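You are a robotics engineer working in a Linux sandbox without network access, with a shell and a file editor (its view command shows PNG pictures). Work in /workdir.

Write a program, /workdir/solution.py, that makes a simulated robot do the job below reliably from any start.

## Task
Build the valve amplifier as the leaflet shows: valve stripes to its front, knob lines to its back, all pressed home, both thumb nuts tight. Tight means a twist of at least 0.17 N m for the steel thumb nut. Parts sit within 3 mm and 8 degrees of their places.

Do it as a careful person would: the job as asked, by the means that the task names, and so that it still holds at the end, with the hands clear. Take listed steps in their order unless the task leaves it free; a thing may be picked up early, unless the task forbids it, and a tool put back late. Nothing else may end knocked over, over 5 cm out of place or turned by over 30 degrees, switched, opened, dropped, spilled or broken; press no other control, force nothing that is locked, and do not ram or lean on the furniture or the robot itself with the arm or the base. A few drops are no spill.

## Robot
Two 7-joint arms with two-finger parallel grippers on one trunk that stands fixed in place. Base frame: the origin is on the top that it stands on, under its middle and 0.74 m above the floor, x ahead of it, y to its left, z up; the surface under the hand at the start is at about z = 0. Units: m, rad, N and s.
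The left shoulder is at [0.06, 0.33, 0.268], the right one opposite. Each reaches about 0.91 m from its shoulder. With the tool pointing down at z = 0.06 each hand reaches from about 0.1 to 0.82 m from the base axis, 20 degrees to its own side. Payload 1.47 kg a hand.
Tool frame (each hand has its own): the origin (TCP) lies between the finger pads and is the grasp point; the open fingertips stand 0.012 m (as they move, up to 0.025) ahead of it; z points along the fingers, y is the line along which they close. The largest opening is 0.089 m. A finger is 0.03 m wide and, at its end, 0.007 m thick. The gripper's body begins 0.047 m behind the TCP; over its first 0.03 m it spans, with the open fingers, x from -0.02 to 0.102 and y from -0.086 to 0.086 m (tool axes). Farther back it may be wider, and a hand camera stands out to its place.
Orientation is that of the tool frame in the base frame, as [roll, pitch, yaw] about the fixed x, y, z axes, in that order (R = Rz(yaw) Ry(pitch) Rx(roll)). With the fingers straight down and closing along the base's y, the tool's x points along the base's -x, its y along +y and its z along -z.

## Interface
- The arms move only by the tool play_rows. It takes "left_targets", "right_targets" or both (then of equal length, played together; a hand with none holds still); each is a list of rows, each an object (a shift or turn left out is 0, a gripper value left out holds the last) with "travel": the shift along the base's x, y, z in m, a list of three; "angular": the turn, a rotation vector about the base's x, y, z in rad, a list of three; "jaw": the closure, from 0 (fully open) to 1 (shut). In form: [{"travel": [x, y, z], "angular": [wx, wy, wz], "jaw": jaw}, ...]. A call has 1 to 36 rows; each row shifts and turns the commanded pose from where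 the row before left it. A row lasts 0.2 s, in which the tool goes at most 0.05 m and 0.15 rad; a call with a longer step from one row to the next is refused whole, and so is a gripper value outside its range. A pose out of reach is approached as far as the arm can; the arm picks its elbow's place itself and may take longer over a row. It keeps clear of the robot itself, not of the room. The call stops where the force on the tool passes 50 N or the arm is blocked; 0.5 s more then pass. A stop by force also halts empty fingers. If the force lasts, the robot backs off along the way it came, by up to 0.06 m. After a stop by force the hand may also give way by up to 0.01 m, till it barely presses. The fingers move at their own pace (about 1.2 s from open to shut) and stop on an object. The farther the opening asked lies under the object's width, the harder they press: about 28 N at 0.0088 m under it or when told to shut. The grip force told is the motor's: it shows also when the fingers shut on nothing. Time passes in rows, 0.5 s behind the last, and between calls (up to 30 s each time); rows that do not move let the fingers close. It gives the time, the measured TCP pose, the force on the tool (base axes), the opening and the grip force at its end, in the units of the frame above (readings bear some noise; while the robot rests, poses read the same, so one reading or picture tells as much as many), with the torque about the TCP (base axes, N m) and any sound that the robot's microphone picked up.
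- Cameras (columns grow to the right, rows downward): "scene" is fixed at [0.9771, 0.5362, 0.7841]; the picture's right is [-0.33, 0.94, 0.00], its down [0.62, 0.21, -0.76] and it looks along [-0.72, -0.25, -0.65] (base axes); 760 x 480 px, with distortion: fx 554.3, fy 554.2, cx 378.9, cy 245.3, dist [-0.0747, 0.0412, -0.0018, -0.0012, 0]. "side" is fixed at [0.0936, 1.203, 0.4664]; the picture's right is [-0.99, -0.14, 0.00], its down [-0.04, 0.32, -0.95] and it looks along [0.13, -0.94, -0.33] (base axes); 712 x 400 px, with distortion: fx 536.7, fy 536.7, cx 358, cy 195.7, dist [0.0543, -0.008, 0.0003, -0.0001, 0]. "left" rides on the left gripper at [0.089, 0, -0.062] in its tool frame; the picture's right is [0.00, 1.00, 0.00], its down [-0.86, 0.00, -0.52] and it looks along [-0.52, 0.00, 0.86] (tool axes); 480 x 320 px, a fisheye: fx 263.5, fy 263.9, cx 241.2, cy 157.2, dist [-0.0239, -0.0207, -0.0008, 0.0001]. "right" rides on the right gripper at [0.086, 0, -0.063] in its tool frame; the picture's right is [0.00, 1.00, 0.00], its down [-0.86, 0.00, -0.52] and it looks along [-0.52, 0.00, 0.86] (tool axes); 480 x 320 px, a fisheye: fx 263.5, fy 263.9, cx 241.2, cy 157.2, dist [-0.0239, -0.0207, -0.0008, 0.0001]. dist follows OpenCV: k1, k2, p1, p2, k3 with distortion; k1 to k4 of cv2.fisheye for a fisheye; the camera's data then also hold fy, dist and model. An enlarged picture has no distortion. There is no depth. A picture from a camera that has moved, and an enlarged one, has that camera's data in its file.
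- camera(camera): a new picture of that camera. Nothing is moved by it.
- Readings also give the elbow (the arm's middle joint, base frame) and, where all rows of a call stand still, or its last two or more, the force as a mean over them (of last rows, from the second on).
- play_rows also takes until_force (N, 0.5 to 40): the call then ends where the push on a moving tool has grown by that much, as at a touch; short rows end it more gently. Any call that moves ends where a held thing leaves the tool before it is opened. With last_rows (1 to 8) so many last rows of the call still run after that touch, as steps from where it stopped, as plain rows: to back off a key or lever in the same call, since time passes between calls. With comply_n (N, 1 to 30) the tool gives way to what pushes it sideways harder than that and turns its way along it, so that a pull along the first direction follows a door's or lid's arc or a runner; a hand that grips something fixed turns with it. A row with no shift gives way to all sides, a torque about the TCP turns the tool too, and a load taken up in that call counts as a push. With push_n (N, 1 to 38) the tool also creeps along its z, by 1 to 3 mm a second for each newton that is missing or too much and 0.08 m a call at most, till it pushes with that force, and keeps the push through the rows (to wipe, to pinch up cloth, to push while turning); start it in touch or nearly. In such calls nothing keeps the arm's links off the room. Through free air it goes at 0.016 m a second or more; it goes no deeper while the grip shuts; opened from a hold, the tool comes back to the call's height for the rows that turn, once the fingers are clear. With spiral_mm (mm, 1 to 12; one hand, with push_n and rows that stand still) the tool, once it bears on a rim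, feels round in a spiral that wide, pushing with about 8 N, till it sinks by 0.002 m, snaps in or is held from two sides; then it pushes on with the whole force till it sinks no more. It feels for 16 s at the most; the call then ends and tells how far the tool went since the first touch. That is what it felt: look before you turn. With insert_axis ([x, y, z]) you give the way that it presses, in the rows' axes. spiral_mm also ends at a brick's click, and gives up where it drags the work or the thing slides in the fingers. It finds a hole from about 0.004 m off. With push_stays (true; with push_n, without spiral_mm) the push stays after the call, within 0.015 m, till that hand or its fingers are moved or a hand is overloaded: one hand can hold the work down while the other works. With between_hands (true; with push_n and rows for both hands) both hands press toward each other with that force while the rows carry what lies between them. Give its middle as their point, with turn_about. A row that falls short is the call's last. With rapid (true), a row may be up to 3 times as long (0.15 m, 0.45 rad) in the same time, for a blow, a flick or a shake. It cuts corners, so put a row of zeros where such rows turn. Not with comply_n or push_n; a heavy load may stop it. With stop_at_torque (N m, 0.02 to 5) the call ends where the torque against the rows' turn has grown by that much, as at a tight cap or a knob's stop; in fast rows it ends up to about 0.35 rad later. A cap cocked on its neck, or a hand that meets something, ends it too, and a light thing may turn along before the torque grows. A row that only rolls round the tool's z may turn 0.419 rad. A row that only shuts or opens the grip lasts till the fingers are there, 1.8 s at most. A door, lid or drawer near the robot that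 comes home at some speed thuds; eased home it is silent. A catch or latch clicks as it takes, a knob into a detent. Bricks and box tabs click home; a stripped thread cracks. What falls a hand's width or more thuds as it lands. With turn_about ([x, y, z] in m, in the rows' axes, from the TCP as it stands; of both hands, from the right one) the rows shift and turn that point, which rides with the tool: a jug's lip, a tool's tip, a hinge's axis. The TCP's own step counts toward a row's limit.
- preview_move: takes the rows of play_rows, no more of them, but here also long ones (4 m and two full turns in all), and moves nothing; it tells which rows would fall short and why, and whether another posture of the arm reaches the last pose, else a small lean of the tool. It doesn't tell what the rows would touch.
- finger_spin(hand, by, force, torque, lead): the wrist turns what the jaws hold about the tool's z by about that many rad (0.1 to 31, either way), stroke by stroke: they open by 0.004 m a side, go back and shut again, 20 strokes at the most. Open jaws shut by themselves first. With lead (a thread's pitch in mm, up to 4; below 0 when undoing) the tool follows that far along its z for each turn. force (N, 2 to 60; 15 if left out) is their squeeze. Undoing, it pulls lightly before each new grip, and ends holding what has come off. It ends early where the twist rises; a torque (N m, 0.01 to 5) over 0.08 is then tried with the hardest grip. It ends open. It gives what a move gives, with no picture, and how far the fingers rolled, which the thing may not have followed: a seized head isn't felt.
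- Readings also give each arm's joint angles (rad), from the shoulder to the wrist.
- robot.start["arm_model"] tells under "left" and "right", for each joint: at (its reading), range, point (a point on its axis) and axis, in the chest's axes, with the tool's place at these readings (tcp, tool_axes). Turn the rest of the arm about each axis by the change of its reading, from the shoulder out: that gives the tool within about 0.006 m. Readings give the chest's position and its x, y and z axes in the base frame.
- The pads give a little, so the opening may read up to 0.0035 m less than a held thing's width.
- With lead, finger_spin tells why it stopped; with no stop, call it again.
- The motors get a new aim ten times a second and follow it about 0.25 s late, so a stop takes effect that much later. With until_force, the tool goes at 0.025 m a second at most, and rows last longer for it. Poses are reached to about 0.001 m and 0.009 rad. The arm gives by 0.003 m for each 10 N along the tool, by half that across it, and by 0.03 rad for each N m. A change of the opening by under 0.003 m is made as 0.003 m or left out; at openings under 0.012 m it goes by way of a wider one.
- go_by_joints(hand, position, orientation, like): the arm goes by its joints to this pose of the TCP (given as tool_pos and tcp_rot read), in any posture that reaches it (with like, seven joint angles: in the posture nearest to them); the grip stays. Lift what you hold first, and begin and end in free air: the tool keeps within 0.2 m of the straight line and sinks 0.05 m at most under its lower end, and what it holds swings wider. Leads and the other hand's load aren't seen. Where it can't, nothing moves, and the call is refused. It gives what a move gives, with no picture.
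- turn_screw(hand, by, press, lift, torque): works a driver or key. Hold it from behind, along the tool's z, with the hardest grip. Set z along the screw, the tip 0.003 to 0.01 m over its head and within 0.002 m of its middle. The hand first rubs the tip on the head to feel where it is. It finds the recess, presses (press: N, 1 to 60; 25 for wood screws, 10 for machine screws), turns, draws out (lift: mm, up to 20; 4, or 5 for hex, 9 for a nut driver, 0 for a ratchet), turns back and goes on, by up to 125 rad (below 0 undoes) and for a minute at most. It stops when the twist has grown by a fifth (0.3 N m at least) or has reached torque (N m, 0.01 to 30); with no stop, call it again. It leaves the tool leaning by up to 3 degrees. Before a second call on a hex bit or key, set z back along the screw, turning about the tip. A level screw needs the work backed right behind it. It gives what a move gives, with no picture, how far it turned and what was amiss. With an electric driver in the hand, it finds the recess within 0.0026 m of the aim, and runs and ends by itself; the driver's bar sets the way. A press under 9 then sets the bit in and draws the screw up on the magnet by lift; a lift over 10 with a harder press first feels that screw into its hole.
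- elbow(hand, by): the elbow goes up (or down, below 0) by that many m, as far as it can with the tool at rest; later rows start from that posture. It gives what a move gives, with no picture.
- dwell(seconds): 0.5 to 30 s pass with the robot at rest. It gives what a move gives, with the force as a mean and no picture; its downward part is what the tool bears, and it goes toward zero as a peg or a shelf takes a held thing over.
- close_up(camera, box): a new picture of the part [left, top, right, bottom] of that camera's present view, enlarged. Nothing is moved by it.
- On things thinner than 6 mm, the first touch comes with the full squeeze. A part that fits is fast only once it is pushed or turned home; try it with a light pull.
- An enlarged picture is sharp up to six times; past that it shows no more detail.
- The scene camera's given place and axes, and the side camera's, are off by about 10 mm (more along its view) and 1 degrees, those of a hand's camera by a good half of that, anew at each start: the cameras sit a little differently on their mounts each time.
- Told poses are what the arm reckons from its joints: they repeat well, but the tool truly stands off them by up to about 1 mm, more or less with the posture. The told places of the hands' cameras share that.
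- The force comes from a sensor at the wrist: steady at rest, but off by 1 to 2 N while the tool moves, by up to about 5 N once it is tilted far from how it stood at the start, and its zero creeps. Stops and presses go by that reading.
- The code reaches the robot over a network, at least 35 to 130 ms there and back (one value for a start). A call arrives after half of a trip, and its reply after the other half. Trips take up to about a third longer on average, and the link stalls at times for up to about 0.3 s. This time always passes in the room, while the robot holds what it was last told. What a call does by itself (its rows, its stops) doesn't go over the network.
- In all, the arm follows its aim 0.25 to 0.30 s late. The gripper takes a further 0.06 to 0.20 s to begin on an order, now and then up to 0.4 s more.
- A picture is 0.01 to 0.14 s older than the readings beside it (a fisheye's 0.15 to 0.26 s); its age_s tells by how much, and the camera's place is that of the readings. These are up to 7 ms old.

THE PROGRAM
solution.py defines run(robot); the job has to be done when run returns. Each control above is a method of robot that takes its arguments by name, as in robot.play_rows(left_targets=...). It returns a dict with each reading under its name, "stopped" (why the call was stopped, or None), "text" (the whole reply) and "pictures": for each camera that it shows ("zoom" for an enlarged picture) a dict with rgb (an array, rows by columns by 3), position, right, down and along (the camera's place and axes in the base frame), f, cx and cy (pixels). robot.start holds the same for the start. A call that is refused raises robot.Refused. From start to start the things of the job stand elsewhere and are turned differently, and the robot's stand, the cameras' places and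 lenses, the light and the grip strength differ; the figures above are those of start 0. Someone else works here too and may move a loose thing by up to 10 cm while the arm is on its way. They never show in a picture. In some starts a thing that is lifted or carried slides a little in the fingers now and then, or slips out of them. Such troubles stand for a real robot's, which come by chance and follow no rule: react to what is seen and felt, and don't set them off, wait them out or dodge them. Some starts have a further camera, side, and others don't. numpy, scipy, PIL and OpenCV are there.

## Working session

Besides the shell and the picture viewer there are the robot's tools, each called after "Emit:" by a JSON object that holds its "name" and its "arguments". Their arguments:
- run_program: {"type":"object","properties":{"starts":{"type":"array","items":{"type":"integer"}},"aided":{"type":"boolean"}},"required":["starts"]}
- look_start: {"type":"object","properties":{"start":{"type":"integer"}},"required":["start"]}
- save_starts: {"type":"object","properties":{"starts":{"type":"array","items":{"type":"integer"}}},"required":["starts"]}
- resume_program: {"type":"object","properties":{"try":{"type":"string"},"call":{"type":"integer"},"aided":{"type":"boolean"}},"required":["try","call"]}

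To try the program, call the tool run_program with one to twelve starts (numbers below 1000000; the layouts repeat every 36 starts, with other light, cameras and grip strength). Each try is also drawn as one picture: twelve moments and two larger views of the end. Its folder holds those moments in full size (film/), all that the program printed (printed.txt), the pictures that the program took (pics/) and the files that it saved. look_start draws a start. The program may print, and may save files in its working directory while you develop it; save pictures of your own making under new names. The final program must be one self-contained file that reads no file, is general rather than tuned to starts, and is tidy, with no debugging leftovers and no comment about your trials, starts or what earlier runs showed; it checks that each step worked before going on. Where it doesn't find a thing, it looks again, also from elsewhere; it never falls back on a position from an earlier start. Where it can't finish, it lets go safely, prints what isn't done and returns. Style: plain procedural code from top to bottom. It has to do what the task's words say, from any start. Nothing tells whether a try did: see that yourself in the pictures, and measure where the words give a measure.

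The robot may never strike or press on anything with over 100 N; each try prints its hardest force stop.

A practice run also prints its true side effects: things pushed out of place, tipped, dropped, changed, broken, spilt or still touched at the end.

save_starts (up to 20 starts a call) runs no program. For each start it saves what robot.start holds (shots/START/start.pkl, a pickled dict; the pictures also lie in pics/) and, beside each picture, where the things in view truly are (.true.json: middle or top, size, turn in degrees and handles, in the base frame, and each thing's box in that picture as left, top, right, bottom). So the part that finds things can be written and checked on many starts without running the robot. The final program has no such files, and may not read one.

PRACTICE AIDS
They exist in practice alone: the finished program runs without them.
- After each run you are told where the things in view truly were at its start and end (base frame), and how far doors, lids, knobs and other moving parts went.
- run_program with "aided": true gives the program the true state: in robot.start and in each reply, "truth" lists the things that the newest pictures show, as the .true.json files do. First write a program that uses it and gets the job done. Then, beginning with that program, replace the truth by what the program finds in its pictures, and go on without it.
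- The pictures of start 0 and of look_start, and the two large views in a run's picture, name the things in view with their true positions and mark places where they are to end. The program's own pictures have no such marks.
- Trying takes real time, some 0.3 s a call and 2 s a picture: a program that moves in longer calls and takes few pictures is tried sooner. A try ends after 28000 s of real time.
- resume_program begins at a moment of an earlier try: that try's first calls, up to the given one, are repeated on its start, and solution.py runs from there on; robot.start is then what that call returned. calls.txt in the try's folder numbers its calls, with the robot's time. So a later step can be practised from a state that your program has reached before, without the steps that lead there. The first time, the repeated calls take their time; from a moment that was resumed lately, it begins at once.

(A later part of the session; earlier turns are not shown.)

```bash
cd /workdir && ls && wc -l src/*.py && cat build.sh && cat src/a_core.py
```

```text
ba.py
base.py
build.sh
data.py
ed.py
ev.py
feat.py
l1.py
l10.py
l11.py
l12.py
l13.py
l14.py
l15.py
l16.py
l2.py
l3.py
l4.py
l5.py
l6.py
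l7.py
l8.py
l9.py
learn.py
m1.py
m2.py
m3.py
m4.py
m5.py
m6.py
m6r.py
m7.py
mock.py
mont.py
n1.pkl
n2.pkl
off.py
old
p.sh
pics
poses.pkl
prep.py
r1.py
r2.py
r3.py
r4.py
r5.py
r6.py
r7.py
r8.py
r9.py
runs
shots
solution.py
src
start0
t1.py
tab.py
trims.pkl
v
   577 src/a_core.py
   159 src/aided.py
   320 src/b_vision.py
   113 src/c_shapes.py
   326 src/d_find.py
    73 src/dev.py
   545 src/e_work.py
    58 src/models.py
     1 src/nospin.py
    42 src/probe1.py
  2214 total
#!/bin/sh
cd /workdir; cat src/a_core.py src/b_vision.py src/c_shapes.py src/d_find.py src/e_work.py "$@" > solution.py
"""Builds the valve amplifier in the leaflet's order, guided by the hand cameras and by touch."""
from itertools import product
from types import SimpleNamespace

import cv2
import numpy as np
from scipy.optimize import least_squares
from scipy.spatial.distance import cdist
from scipy.spatial.transform import Rotation

HANDS = ("left", "right")
UP = np.array([0.0, 0.0, 1.0])
OPEN = 0.0889
HIGH = 0.32  # a hand at this height is over everything
WRIST = 0.247  # from the TCP back to the wrist
PAD = 0.018  # from the TCP on to where the pads bear on a part

# The chassis frame lies on the table under the middle socket, x along the sockets, y to the back.
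# A part's frame lies in the middle of its foot, z along its axis, and ends parallel to the chassis.
DECK = 0.052
SOCKET_TOP = 0.065
SOCKETS = (-0.104, -0.052, 0.0, 0.052, 0.104)
FRONT_ROW = -0.062
DIALS = (-0.105, -0.052, 0.001)
PILOT = 0.078
POSTS = (-0.145, 0.145)
GUARD_TOP = 0.1575
POST_TOP = 0.169
TRANSFORMERS = (((-0.107, 0.046, DECK), (-0.033, 0.095, 0.105)), ((0.024, 0.046, DECK), (0.112, 0.095, 0.105)))
BOARD = 0.009
LEAFLET_SLOPE = 1.1

# height, radius: outer size; width: between the fingers; grip: the TCP's height over the foot;
# entry: how far over its seat the part first meets the chassis.
PARTS = {
    "knob": dict(height=0.018, radius=0.0135, width=0.0215, grip=0.029, entry=0.012),
    "cap": dict(height=0.018, radius=0.0105, width=0.0207, grip=0.0275, entry=0.010),
    "short": dict(height=0.074, radius=0.016, width=0.0281, grip=0.068, entry=0.013),
    "tall": dict(height=0.090, radius=0.016, width=0.0293, grip=0.078, entry=0.013),
    "fat": dict(height=0.096, radius=0.019, width=0.037, grip=0.078, entry=0.013),
    "shield": dict(height=0.066, radius=0.0195, width=0.0384, grip=0.054, entry=0.076),
    "guard": dict(height=0.012, radius=0.022, width=0.0441, grip=0.019, entry=0.015),
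    "nut": dict(height=0.017, radius=0.0125, width=0.0246, grip=0.029, entry=0.006),
}
VALVES = ("short", "tall", "fat")
MARKED = VALVES + ("knob",)
SNAPPING = MARKED + ("cap",)

STEPS = (
    ("GAIN knob", "knob", (DIALS[0], FRONT_ROW, 0.055)),
    ("TONE knob", "knob", (DIALS[1], FRONT_ROW, 0.055)),
    ("VOLUME knob", "knob", (DIALS[2], FRONT_ROW, 0.055)),
    ("lamp cap", "cap", (PILOT, FRONT_ROW, 0.055)),
    ("first short valve", "short", (SOCKETS[0], 0.0, 0.053)),
    ("second short valve", "short", (SOCKETS[1], 0.0, 0.053)),
    ("first shield", "shield", (SOCKETS[0], 0.0, DECK)),
    ("second shield", "shield", (SOCKETS[1], 0.0, DECK)),
    ("first tall valve", "tall", (SOCKETS[2], 0.0, 0.053)),
    ("second tall valve", "tall", (SOCKETS[3], 0.0, 0.053)),
    ("fat valve", "fat", (SOCKETS[4], 0.0, 0.053)),
    ("valve guard", "guard", (0.0, 0.0, 0.155)),
    ("left thumb nut", "nut", (POSTS[0], 0.0, 0.164)),
    ("right thumb nut", "nut", (POSTS[1], 0.0, 0.164)),
)

S = SimpleNamespace()


class Setback(Exception):
    """A step did not go as planned and has to be begun again."""


# ---------------------------------------------------------------- geometry

def wrap(angle):
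    return (angle + np.pi) % (2 * np.pi) - np.pi


def turn(vector):
    return Rotation.from_rotvec(vector).as_matrix()


def unit(v):
    return v / (np.linalg.norm(v, axis=-1, keepdims=True) + 1e-12)


def heading(v):
    return np.arctan2(v[1], v[0])


def compass(angle):
    return np.array([np.cos(angle), np.sin(angle), 0.0])


def orient(psi, lean=0.0):
    """Tool axes with the fingers down and the camera toward psi; a lean above 0 lifts the camera."""
    return turn(UP * psi) @ np.diag([1.0, -1.0, -1.0]) @ turn([0.0, lean, 0.0])


def thing(kind, p, R, **more):
    return dict(kind=kind, p=np.array(p, float), R=np.array(R, float), **more)


def place_of(frame, local):
    return frame["p"] + np.asarray(local) @ frame["R"].T


def local(frame, points):
    return (points - frame["p"]) @ frame["R"]


def middle(part):
    return place_of(part, UP * PARTS[part["kind"]]["height"] / 2) if part["kind"] in PARTS else part["p"]


def apart(a, b):
    return np.linalg.norm((a - b)[..., :2], axis=-1)


# ---------------------------------------------------------------- the arms

def begin(robot):
    S.robot, S.now = robot, robot.start
    S.arms = robot.start["arm_model"]
    S.chest = np.array(robot.start["chest position"])
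    S.shoulder = {h: S.chest + S.arms[h]["point"][0] for h in HANDS}
    S.aim = {h: tool(h) for h in HANDS}
    S.lens, S.mount, S.trim = {}, {}, {}
    for hand in HANDS:
        picture = robot.start["pictures"][hand]
        p, R = tool(hand)
        S.lens[hand] = picture
        S.mount[hand] = ((picture["position"] - p) @ R, R.T @ axes_of(picture))
        S.trim[hand] = np.zeros(6)
    S.calibrated, S.parked = [], set()
    S.chassis = S.leaflet = None
    S.loose, S.fitted, S.vacated, S.failed_grips = [], [], [], []
    S.held = {h: None for h in HANDS}
    S.first_views, S.last_seen = {}, {}
    S.snapped = False


def act(control, **arguments):
    try:
        reply = getattr(S.robot, control)(**arguments)
    except S.robot.Refused as refusal:
        raise Setback(f"{control} was refused: {refusal}")
    if "left_tool_pos" in reply:
        S.now = reply
    S.snapped |= any(line.startswith("heard") and "snap" in line for line in reply["text"].split("\n"))
    return reply


def tool(hand):
    return (np.array(S.now[hand + "_tool_pos"]),
            Rotation.from_euler("xyz", S.now[hand + "_tcp_rot"]).as_matrix())


def opening(hand):
    return S.now[hand + "_gripper_width"]


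def upward_force(hand):
    return S.now[hand + "_wrist_force"][2]


def carried(hand):
    """The hand's load, in the base frame."""
    p, R = tool(hand)
    load = S.held[hand]
    return thing(load["kind"], p + R @ load["p"], R @ load["R"])


def side(hand):
    return 1.0 if hand == "left" else -1.0


def other(hand):
    return HANDS[1 - HANDS.index(hand)]


def bearing(hand, p):
    return heading(p - S.shoulder[hand])


def wrist_turn(hand, p, psi):
    return wrap(psi - bearing(hand, p))


def attitude(hand):
    """The present heading, counted on as the wrist is wound, and the present lean."""
    p, R = S.aim[hand]
    psi = heading(R[:, 1]) + np.pi / 2
    lean = np.arctan2(R[:, 2] @ compass(psi), -R[2, 2])
    wound = bearing(hand, p) + side(hand) * S.now[hand + "_joint angles"][6] * (not is_tilted(lean))
    return wound + wrap(psi - wound), lean


def is_tilted(lean):
    return not -0.3 < lean < 0.5


def forward(hand, q):
    """The TCP, the tool's axes, the Jacobian and the joints' places at these joint angles."""
    arm = S.arms[hand]
    R, shift, axes, points = np.eye(3), S.chest, [], []
    for axis, point, change in zip(np.array(arm["axis"]), np.array(arm["point"]), q - arm["at"]):
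        axes.append(R @ axis)
        points.append(R @ point + shift)
        joint = turn(axis * change)
        shift, R = shift + R @ (point - joint @ point), R @ joint
    p = R @ arm["tcp"] + shift
    jacobian = np.vstack([np.cross(axes, p - points).T, np.transpose(axes)])
    return p, R @ np.array(arm["tool_axes"]).T, jacobian, np.array(points)


def posture(hand, p, psi, lean):
    """Joint angles for a pose with the elbow up, and whether they reach it."""
    q = np.array([-side(hand) * bearing(hand, p), 0, 0, 1.5, 0, 1.5, side(hand) * wrist_turn(hand, p, psi)])
    low, high = np.array(S.arms[hand]["range"]).T
    goal = orient(psi, lean)
    for _ in range(40):
        at, R, jacobian, _ = forward(hand, q)
        miss = np.r_[p - at, Rotation.from_matrix(goal @ R.T).as_rotvec()]
        if np.linalg.norm(miss) < 1e-3:
            return q, True
        jacobian[:, 2] *= 0.2
        step = jacobian.T @ np.linalg.solve(jacobian @ jacobian.T + 1e-4 * np.eye(6), miss) * [1, 1, 0.2, 1, 1, 1, 1]
        q = np.clip(q + step * min(1.0, 0.4 / abs(step).max()), low + 0.05, high - 0.05)
    return q, False


def play(hand, rows, **options):
    """Plays rows and keeps track of the commanded pose."""
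    p, R = S.aim[hand]
    for row in rows:
        p, R = p + row.get("travel", 0.0), turn(row.get("angular", np.zeros(3))) @ R
    reply = act("play_rows", **{hand + "_targets": rows}, **options)
    at, axes = tool(hand)
    astray = np.linalg.norm(at - p) > 0.0025 or Rotation.from_matrix(axes @ R.T).magnitude() > 0.02
    S.aim[hand] = (at, axes) if reply["stopped"] or astray or "push_n" in options else (p, R)
    return reply


def closure(width):
    return float(np.clip(1 - width / OPEN, 0, 1))


def set_fingers(hand, width):
    return play(hand, [{"jaw": closure(width)}])


def rest(hand, rows=2):
    return play(hand, [{}] * rows)


def poses_between(hand, start, goals, pace):
    """Poses, one a row, from start through the goals (p, psi, lean), easing in and out of each leg."""
    p0, psi0, lean0 = start
    poses = []
    for p, psi, lean in goals:
        psi = bearing(hand, p) + wrist_turn(hand, p, psi)
        span = max(np.linalg.norm(p - p0) / pace, np.hypot(psi - psi0, lean - lean0) / 0.14)
        count = int(np.ceil(span + min(span, 1.0)))
        steps = np.minimum(np.minimum(np.arange(count) + 1, count - np.arange(count)), 2)
        for s in np.cumsum(steps) / max(steps.sum(), 1):
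            poses.append((p0 + s * (p - p0), psi0 + s * (psi - psi0), lean0 + s * (lean - lean0)))
        p0, psi0, lean0 = p, psi, lean
    return poses


def rows_through(hand, poses):
    p0, R0 = S.aim[hand]
    rows = []
    for p, psi, lean in poses:
        R = orient(psi, lean)
        angular = Rotation.from_matrix(R @ R0.T).as_rotvec()
        parts = int(max(np.linalg.norm(p - p0) / 0.0499, np.linalg.norm(angular) / 0.1499)) + 1
        rows += [{"travel": ((p - p0) / parts).tolist(), "angular": (angular / parts).tolist()}] * parts
        p0, R0 = p, R
    return rows


def move(hand, goals, pace=0.045, width=None, settle=True):
    """Moves along straight legs and makes sure of the arrival."""
    S.parked.discard(hand)
    p, psi, lean = goals[-1]
    for _ in range(2):
        rows = rows_through(hand, poses_between(hand, (S.aim[hand][0], *attitude(hand)), goals, pace))
        rows += [{}] * (2 if settle or not rows else 0)
        if width is not None:
            rows[0] = dict(rows[0], jaw=closure(width))
        for first in range(0, len(rows), 36):
            reply = play(hand, rows[first:first + 36])
            if reply["stopped"] or "out of reach" in reply["text"]:
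                raise Setback(f"the {hand} hand could not go on: {reply['stopped'] or 'out of reach'}")
        at, R = tool(hand)
        if np.linalg.norm(at - p) < 0.003 and Rotation.from_matrix(R @ orient(psi, lean).T).magnitude() < 0.03:
            return
        goals = goals[-1:]
    raise Setback(f"the {hand} hand fell short")


def rise(hand, height, pace=0.045):
    gap = height - S.aim[hand][0][2]
    if gap > 0.001:
        count = min(int(gap / pace) + 1, 36)
        if play(hand, [{"travel": [0.0, 0.0, float(gap / count)]}] * count)["stopped"]:
            raise Setback(f"the {hand} hand could not rise: {S.now['stopped']}")


def feel_along(hand, shift, force=3.0, step=0.002):
    """Moves until it touches something; tells whether it did."""
    count = int(np.clip(np.ceil(np.linalg.norm(shift) / step), 1, 36))
    return bool(play(hand, [{"travel": (shift / count).tolist()}] * count, until_force=force)["stopped"])


def swing(hand, p, psi, lean=0.0):
    """Goes high above the table by the joints, which also sets the elbow upright."""
    rise(hand, HIGH - 0.02)
    act("go_by_joints", hand=hand, position=[float(v) for v in p], like=posture(hand, p, psi, lean)[0].tolist(),
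        orientation=Rotation.from_matrix(orient(psi, lean)).as_euler("xyz").tolist())
    S.aim[hand] = tool(hand)
    S.parked.discard(hand)


def park(hand):
    if hand not in S.parked:
        azimuth = side(hand) * 1.45
        swing(hand, S.shoulder[hand] + 0.4 * compass(azimuth) + 0.06 * UP, azimuth)
        S.parked.add(hand)


def take_turn(hand):
    """Only one arm is over the work at a time."""
    park(other(hand))


# ---------------------------------------------------------------- keeping clear

def hand_boxes(width):
    """The gripper as boxes (low and high corners) in the tool frame, for y above 0."""
    tip = fingertip(width)
    w = width / 2
    knuckle = np.interp(width, [0, 0.029, 0.049, OPEN], [0.050, 0.065, 0.073, 0.086])
    return np.array([
        [[-0.016, w, tip - 0.040], [0.016, w + 0.007, tip]],
        [[-0.009, w, tip - 0.045], [0.009, w + 0.014, tip - 0.009]],
        [[-0.015, w, tip - 0.065], [0.015, w + 0.021, tip - 0.040]],
        [[-0.009, 0, tip - 0.090], [0.009, (w + 0.021 + knuckle) / 2, tip - 0.050]],
        [[-0.009, 0, tip - 0.110], [0.009, knuckle, tip - 0.058]],
        [[-0.026, 0, -0.100], [0.028, 0.052, -0.042]],
        [[-0.038, 0, -0.200], [0.038, 0.054, -0.090]],
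        [[-0.055, 0, -0.300], [0.055, 0.060, -0.160]],
        [[-0.056, 0, -0.125], [0.000, 0.018, -0.075]],
        [[0.070, 0, -0.105], [0.110, 0.016, -0.060]],
        [[0.030, 0, -0.125], [0.090, 0.008, -0.085]]])


def finger_boxes(width):
    boxes = hand_boxes(width)[:4]
    return np.vstack([boxes, np.sort(boxes * [1, -1, 1], axis=1)])


def fingertip(width):
    return np.interp(width, [0, 0.03, 0.05, 0.07, OPEN], [0.025, 0.0245, 0.0225, 0.0185, 0.012])


def block(low, high, step=0.006):
    """Points on the top and sides of a box."""
    axes = [np.linspace(a, b, int((b - a) / step) + 2) for a, b in zip(low, high)]
    points = np.stack(np.meshgrid(*axes), -1).reshape(-1, 3)
    return points[(points == high).any(1) | (points[:, :2] == low[:2]).any(1)]


def column(x, y, radius, low, high, step=0.006):
    """Points on an upright cylinder."""
    around = np.linspace(0, 2 * np.pi, max(8, int(7 * radius / step)), endpoint=False)
    rings = [(radius, z) for z in np.linspace(low, high, int((high - low) / step) + 2)]
    rings += [(r, z) for r in np.arange(0, radius, 1.5 * step) for z in (low, high)]
    return np.vstack([np.c_[x + r * np.cos(around), y + r * np.sin(around), around * 0 + z] for r, z in rings])


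def build_hulls():
    hulls = {kind: column(0, 0, part["radius"], 0, part["height"]) for kind, part in PARTS.items()}
    hulls["guard"] = np.vstack([block([-0.16, -0.022, 0], [0.16, 0.022, 0.003]),
                                block([-0.125, -0.022, 0], [0.125, 0.022, 0.012])])
    hulls["chassis"] = np.vstack(
        [block([-0.16, -0.095, 0], [0.16, 0.095, DECK], 0.008),
         column(0.13, FRONT_ROW, 0.012, DECK, 0.078), column(PILOT, FRONT_ROW, 0.005, DECK, 0.065)]
        + [block(*box) for box in TRANSFORMERS]
        + [column(x, 0, 0.017, DECK, SOCKET_TOP) for x in SOCKETS]
        + [column(x, FRONT_ROW, 0.003, DECK, 0.066) for x in DIALS]
        + [column(x, 0, 0.006, DECK, 0.155, 0.004) for x in POSTS]
        + [column(x, 0, 0.003, 0.155, POST_TOP, 0.004) for x in POSTS])
    hulls["leaflet"] = block([-0.21, 0, -0.001], [0.21, 0.297, 0], 0.01)
    hulls["shoulder"] = np.vstack([column(0, 0, 0.062, 0, 0.17, 0.01), column(0, 0, 0.07, 0.17, 0.34, 0.01)])
    return hulls


HULLS = build_hulls()
BOXES = {kind: np.array([[HULLS[kind].min(0), HULLS[kind].max(0)]]) * [0.9, 0.9, 1] for kind in PARTS}
BOXES["guard"] = np.array([[[-0.16, -0.022, 0], [0.16, 0.022, 0.002]]])
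BOXES["leaflet"] = np.array([[[-0.21, 0, -0.17], [0.21, 0.297, -0.003]]])
BOXES["chassis"] = np.array([[[-0.159, -0.094, 0], [0.159, 0.094, 0.049]]] + [list(box) for box in TRANSFORMERS]
                            + [[[x - 0.006, -0.006, DECK], [x + 0.006, 0.006, 0.154]] for x in POSTS])


def known_things():
    return [t for t in (S.chassis, S.leaflet) if t] + S.loose + [seated(kind, seat) for _, kind, seat in S.fitted]


def obstacles(but=None):
    """Points on everything known to stand on the table."""
    clouds = [place_of(t, HULLS[t["kind"]]) for t in known_things() if t is not but]
    posts = [HULLS["shoulder"] + np.r_[p[:2], 0] for p in (*S.shoulder.values(), S.chest)]
    return np.vstack(clouds + posts).astype(np.float32)


def seated(kind, seat):
    return thing(kind, place_of(S.chassis, seat), S.chassis["R"])


def clearance(cloud, p, psi, lean, width, load=None):
    """The least gap between the cloud and the hand with its load; 0.03 m counts as plenty."""
    R = orient(psi, lean)
    local = (cloud[apart(cloud, p) < (0.2 if abs(lean) < 0.2 else 0.34)] - p) @ R
    local[:, 1] = abs(local[:, 1])
    boxes = hand_boxes(width)
    if load:
        hull = place_of(load, HULLS[load["kind"]])
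        boxes = np.r_[boxes, [[hull.min(0), hull.max(0)]]]
    local = local[((local > boxes[:, 0].min(0) - 0.03) & (local < boxes[:, 1].max(0) + 0.03)).all(1)]
    boxes[:, 0, 1] = np.where(boxes[:, 0, 1] > 0, boxes[:, 0, 1], -1.0)
    beyond = np.maximum(boxes[:, None, 0] - local, local - boxes[:, None, 1])
    gaps = np.linalg.norm(np.maximum(beyond, 0), axis=2) + np.minimum(beyond.max(2), 0)
    return gaps.min(initial=0.03)


def travel(hand, p, psi, lean=0.0, width=None, but=None):
    """Goes up, across and down to a pose, no higher than it takes to clear everything."""
    take_turn(hand)
    load = S.held[hand]
    far = apart(S.aim[hand][0], p) > 0.04 or Rotation.from_matrix(S.aim[hand][1] @ orient(psi, lean).T).magnitude() > 0.7
    slumped = load is None and abs(S.now[hand + "_joint angles"][2]) > 0.7
    if hand in S.parked or far and (slumped or is_tilted(lean) or is_tilted(attitude(hand)[1])):
        swing(hand, np.r_[p[:2], max(p[2], HIGH)], psi, lean)
    cloud = obstacles(but)
    here = S.aim[hand][0]
    now = attitude(hand)
    span = max(opening(hand), width or 0)
    over_valves = (0.12 + (PARTS[load["kind"]]["grip"] if load else 0.025)) * (apart(here, p) > 0.04)
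    for height in np.arange(min(max(here[2], p[2], over_valves), 0.36), 0.37, 0.015):
        start, end = np.r_[here[:2], max(height, here[2])], np.r_[p[:2], max(height, p[2])]
        if here[2] > p[2] + 0.03 and height < here[2] + 0.001:
            end[2] = max((here[2] + p[2]) / 2, over_valves)
        poses = poses_between(hand, (start, *now), [(end, psi, lean)], 0.015)
        need = min(0.012, clearance(cloud, start, *now, span, load) - 0.001,
                   clearance(cloud, end, psi, lean, span, load) - 0.001)
        if all(clearance(cloud, *pose, span, load) >= max(need, 0.004) for pose in poses):
            break
    move(hand, [(start, *now), (end, psi, lean), (p, psi, lean)], width=width)


def strain(hand, p, psi, lean):
    """How awkward a nearly upright pose is for an arm: 0 is easy, 1 is at its limit."""
    shoulder = S.shoulder[hand]
    wrist = p - WRIST * orient(psi, lean)[:, 2]
    out = apart(wrist, shoulder)
    farthest = 0.076 + np.sqrt(max(0.652 ** 2 - (wrist[2] + 0.05 - shoulder[2]) ** 2, 0))
    widest_turn = np.interp(apart(p, shoulder), [0.135, 0.16, 0.185, 0.21], [0.55, 1.05, 2.2, 2.9])
    return max(0.0, (out - farthest + 0.1) / 0.08, (0.22 - out) / 0.055,
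               (abs(wrist_turn(hand, p, psi)) - widest_turn + 0.5) / 0.5,
               (0.33 - apart(p, S.shoulder[other(hand)])) / 0.08)


def awkwardness(hand, cloud, p, psi, lean, width):
    """A cost for a pose, from the arm's strain and from how near the hand comes to things."""
    effort = strain(hand, p, psi, lean)
    if effort > 1.5:
        return 100.0 + effort
    gap = clearance(cloud, p, psi, lean, width)
    return 2 * effort ** 2 + 10 * (effort > 1) + 300 * max(0, 0.012 - gap) + 20 * (gap < 0.001)


def tilted_awkwardness(hand, cloud, p, psi, lean, width):
    """The same for a hand at any lean, whose wrist and forearm may come low."""
    gap = clearance(cloud, p, psi, lean, width)
    if gap < 0.001:
        return 100.0
    cost = 300 * max(0, 0.008 - gap)
    low, high = np.array(S.arms[hand]["range"]).T
    for height in (p[2], (p[2] + HIGH) / 2, HIGH):
        q, reached = posture(hand, np.r_[p[:2], height], psi, lean)
        if not reached:
            return 100.0
        joints = forward(hand, q)[3]
        links = np.vstack([np.linspace(joints[3], joints[4], 7)[2:], np.linspace(joints[5], joints[6], 3)])
        room = min(links[:, 2].min() - 0.03, cdist(links, cloud[::7]).min()) - 0.06
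        slack = min((q - low).min(), (high - q).min(), abs(q[5]), q[3] - 0.5, apart(p, S.shoulder[other(hand)]))
        cost += 150 * max(0, 0.02 - room) + 8 * max(0, 0.35 - slack)
    return cost


def underside(lean, width):
    """How far the hand's lowest corner is over the TCP."""
    return (hand_boxes(width) * orient(0.0, lean)[2]).min(1).sum(1).min()


def lowest(part):
    return place_of(part, HULLS[part["kind"]])[:, 2].min()


# ---------------------------------------------------------------- the hand cameras

def axes_of(picture):
    return np.c_[picture["right"], picture["down"], picture["along"]]


def trimmed(p, R, trim):
    return p + R @ trim[:3], R @ turn(trim[3:])


def camera_at(hand, p, R):
    """The hand's camera, as a picture without pixels, with the tool at this pose."""
    offset, axes = S.mount[hand]
    at, axes = trimmed(p + R @ offset, R @ axes, S.trim[hand])
    lens = S.lens[hand]
    return dict(at=at, axes=axes, f=lens["f"], fy=lens["fy"], cx=lens["cx"], cy=lens["cy"], dist=lens["dist"])


def project(view, points):
    d = (points - view["at"].astype(points.dtype)) @ view["axes"].astype(points.dtype)
    if view["dist"] is None:
        scale = 1 / np.maximum(d[..., 2], 1e-3)
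    else:
        r = np.hypot(d[..., 0], d[..., 1]) + 1e-9
        t = np.arctan2(r, d[..., 2])
        k = [float(v) for v in view["dist"]]
        tt = np.minimum(t * t, 1.7)
        scale = t * (1 + tt * (k[0] + tt * (k[1] + tt * (k[2] + tt * k[3])))) / r
    return np.stack([view["f"] * scale * d[..., 0] + view["cx"], view["fy"] * scale * d[..., 1] + view["cy"]], -1)


def snapshot(hand, box=None):
    """A picture of the hand's camera, or of a part of its view."""
    if box is None:
        picture = act("camera", camera=hand)["pictures"][hand]
    else:
        picture = act("close_up", camera=hand, box=[int(v) for v in box])["pictures"]["zoom"]
    told = (np.array(picture["position"]), axes_of(picture))
    at, axes = trimmed(*told, S.trim[hand])
    R = told[1] @ S.mount[hand][1].T
    frame = dict(p=told[0] - R @ S.mount[hand][0], R=R)
    return dict(at=at, axes=axes, told=told, hand=hand, rgb=picture["rgb"], cache={}, tool=frame,
                screens=[(frame, finger_boxes(opening(hand)))], f=float(picture["f"]),
                fy=float(picture.get("fy", picture["f"])), cx=float(picture["cx"]), cy=float(picture["cy"]),
                dist=picture["dist"] if box is None else None)


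def zoom(hand, points, margin):
    """An enlarged picture that takes in the points and a margin round them."""
    view = camera_at(hand, *tool(hand))
    points = np.atleast_2d(points)
    uv = project(view, points)
    height, width = S.lens[hand]["rgb"].shape[:2]
    pad = view["f"] * margin / np.linalg.norm(points - view["at"], axis=1).min()
    half = np.clip(np.ptp(uv, axis=0).max() / 2 + pad, 36, height / 2 - 1)
    centre = np.clip((uv.min(0) + uv.max(0)) / 2, half, [width - half, height - half])
    return snapshot(hand, np.r_[centre - half, centre + half])


def viewpoint(hand, target, psi, lean, distance):
    """Where the TCP has to be for the camera to look at the target."""
    R = orient(psi, lean)
    offset, axes = S.mount[hand]
    return target - R @ (axes[:, 2] * distance + offset)
```

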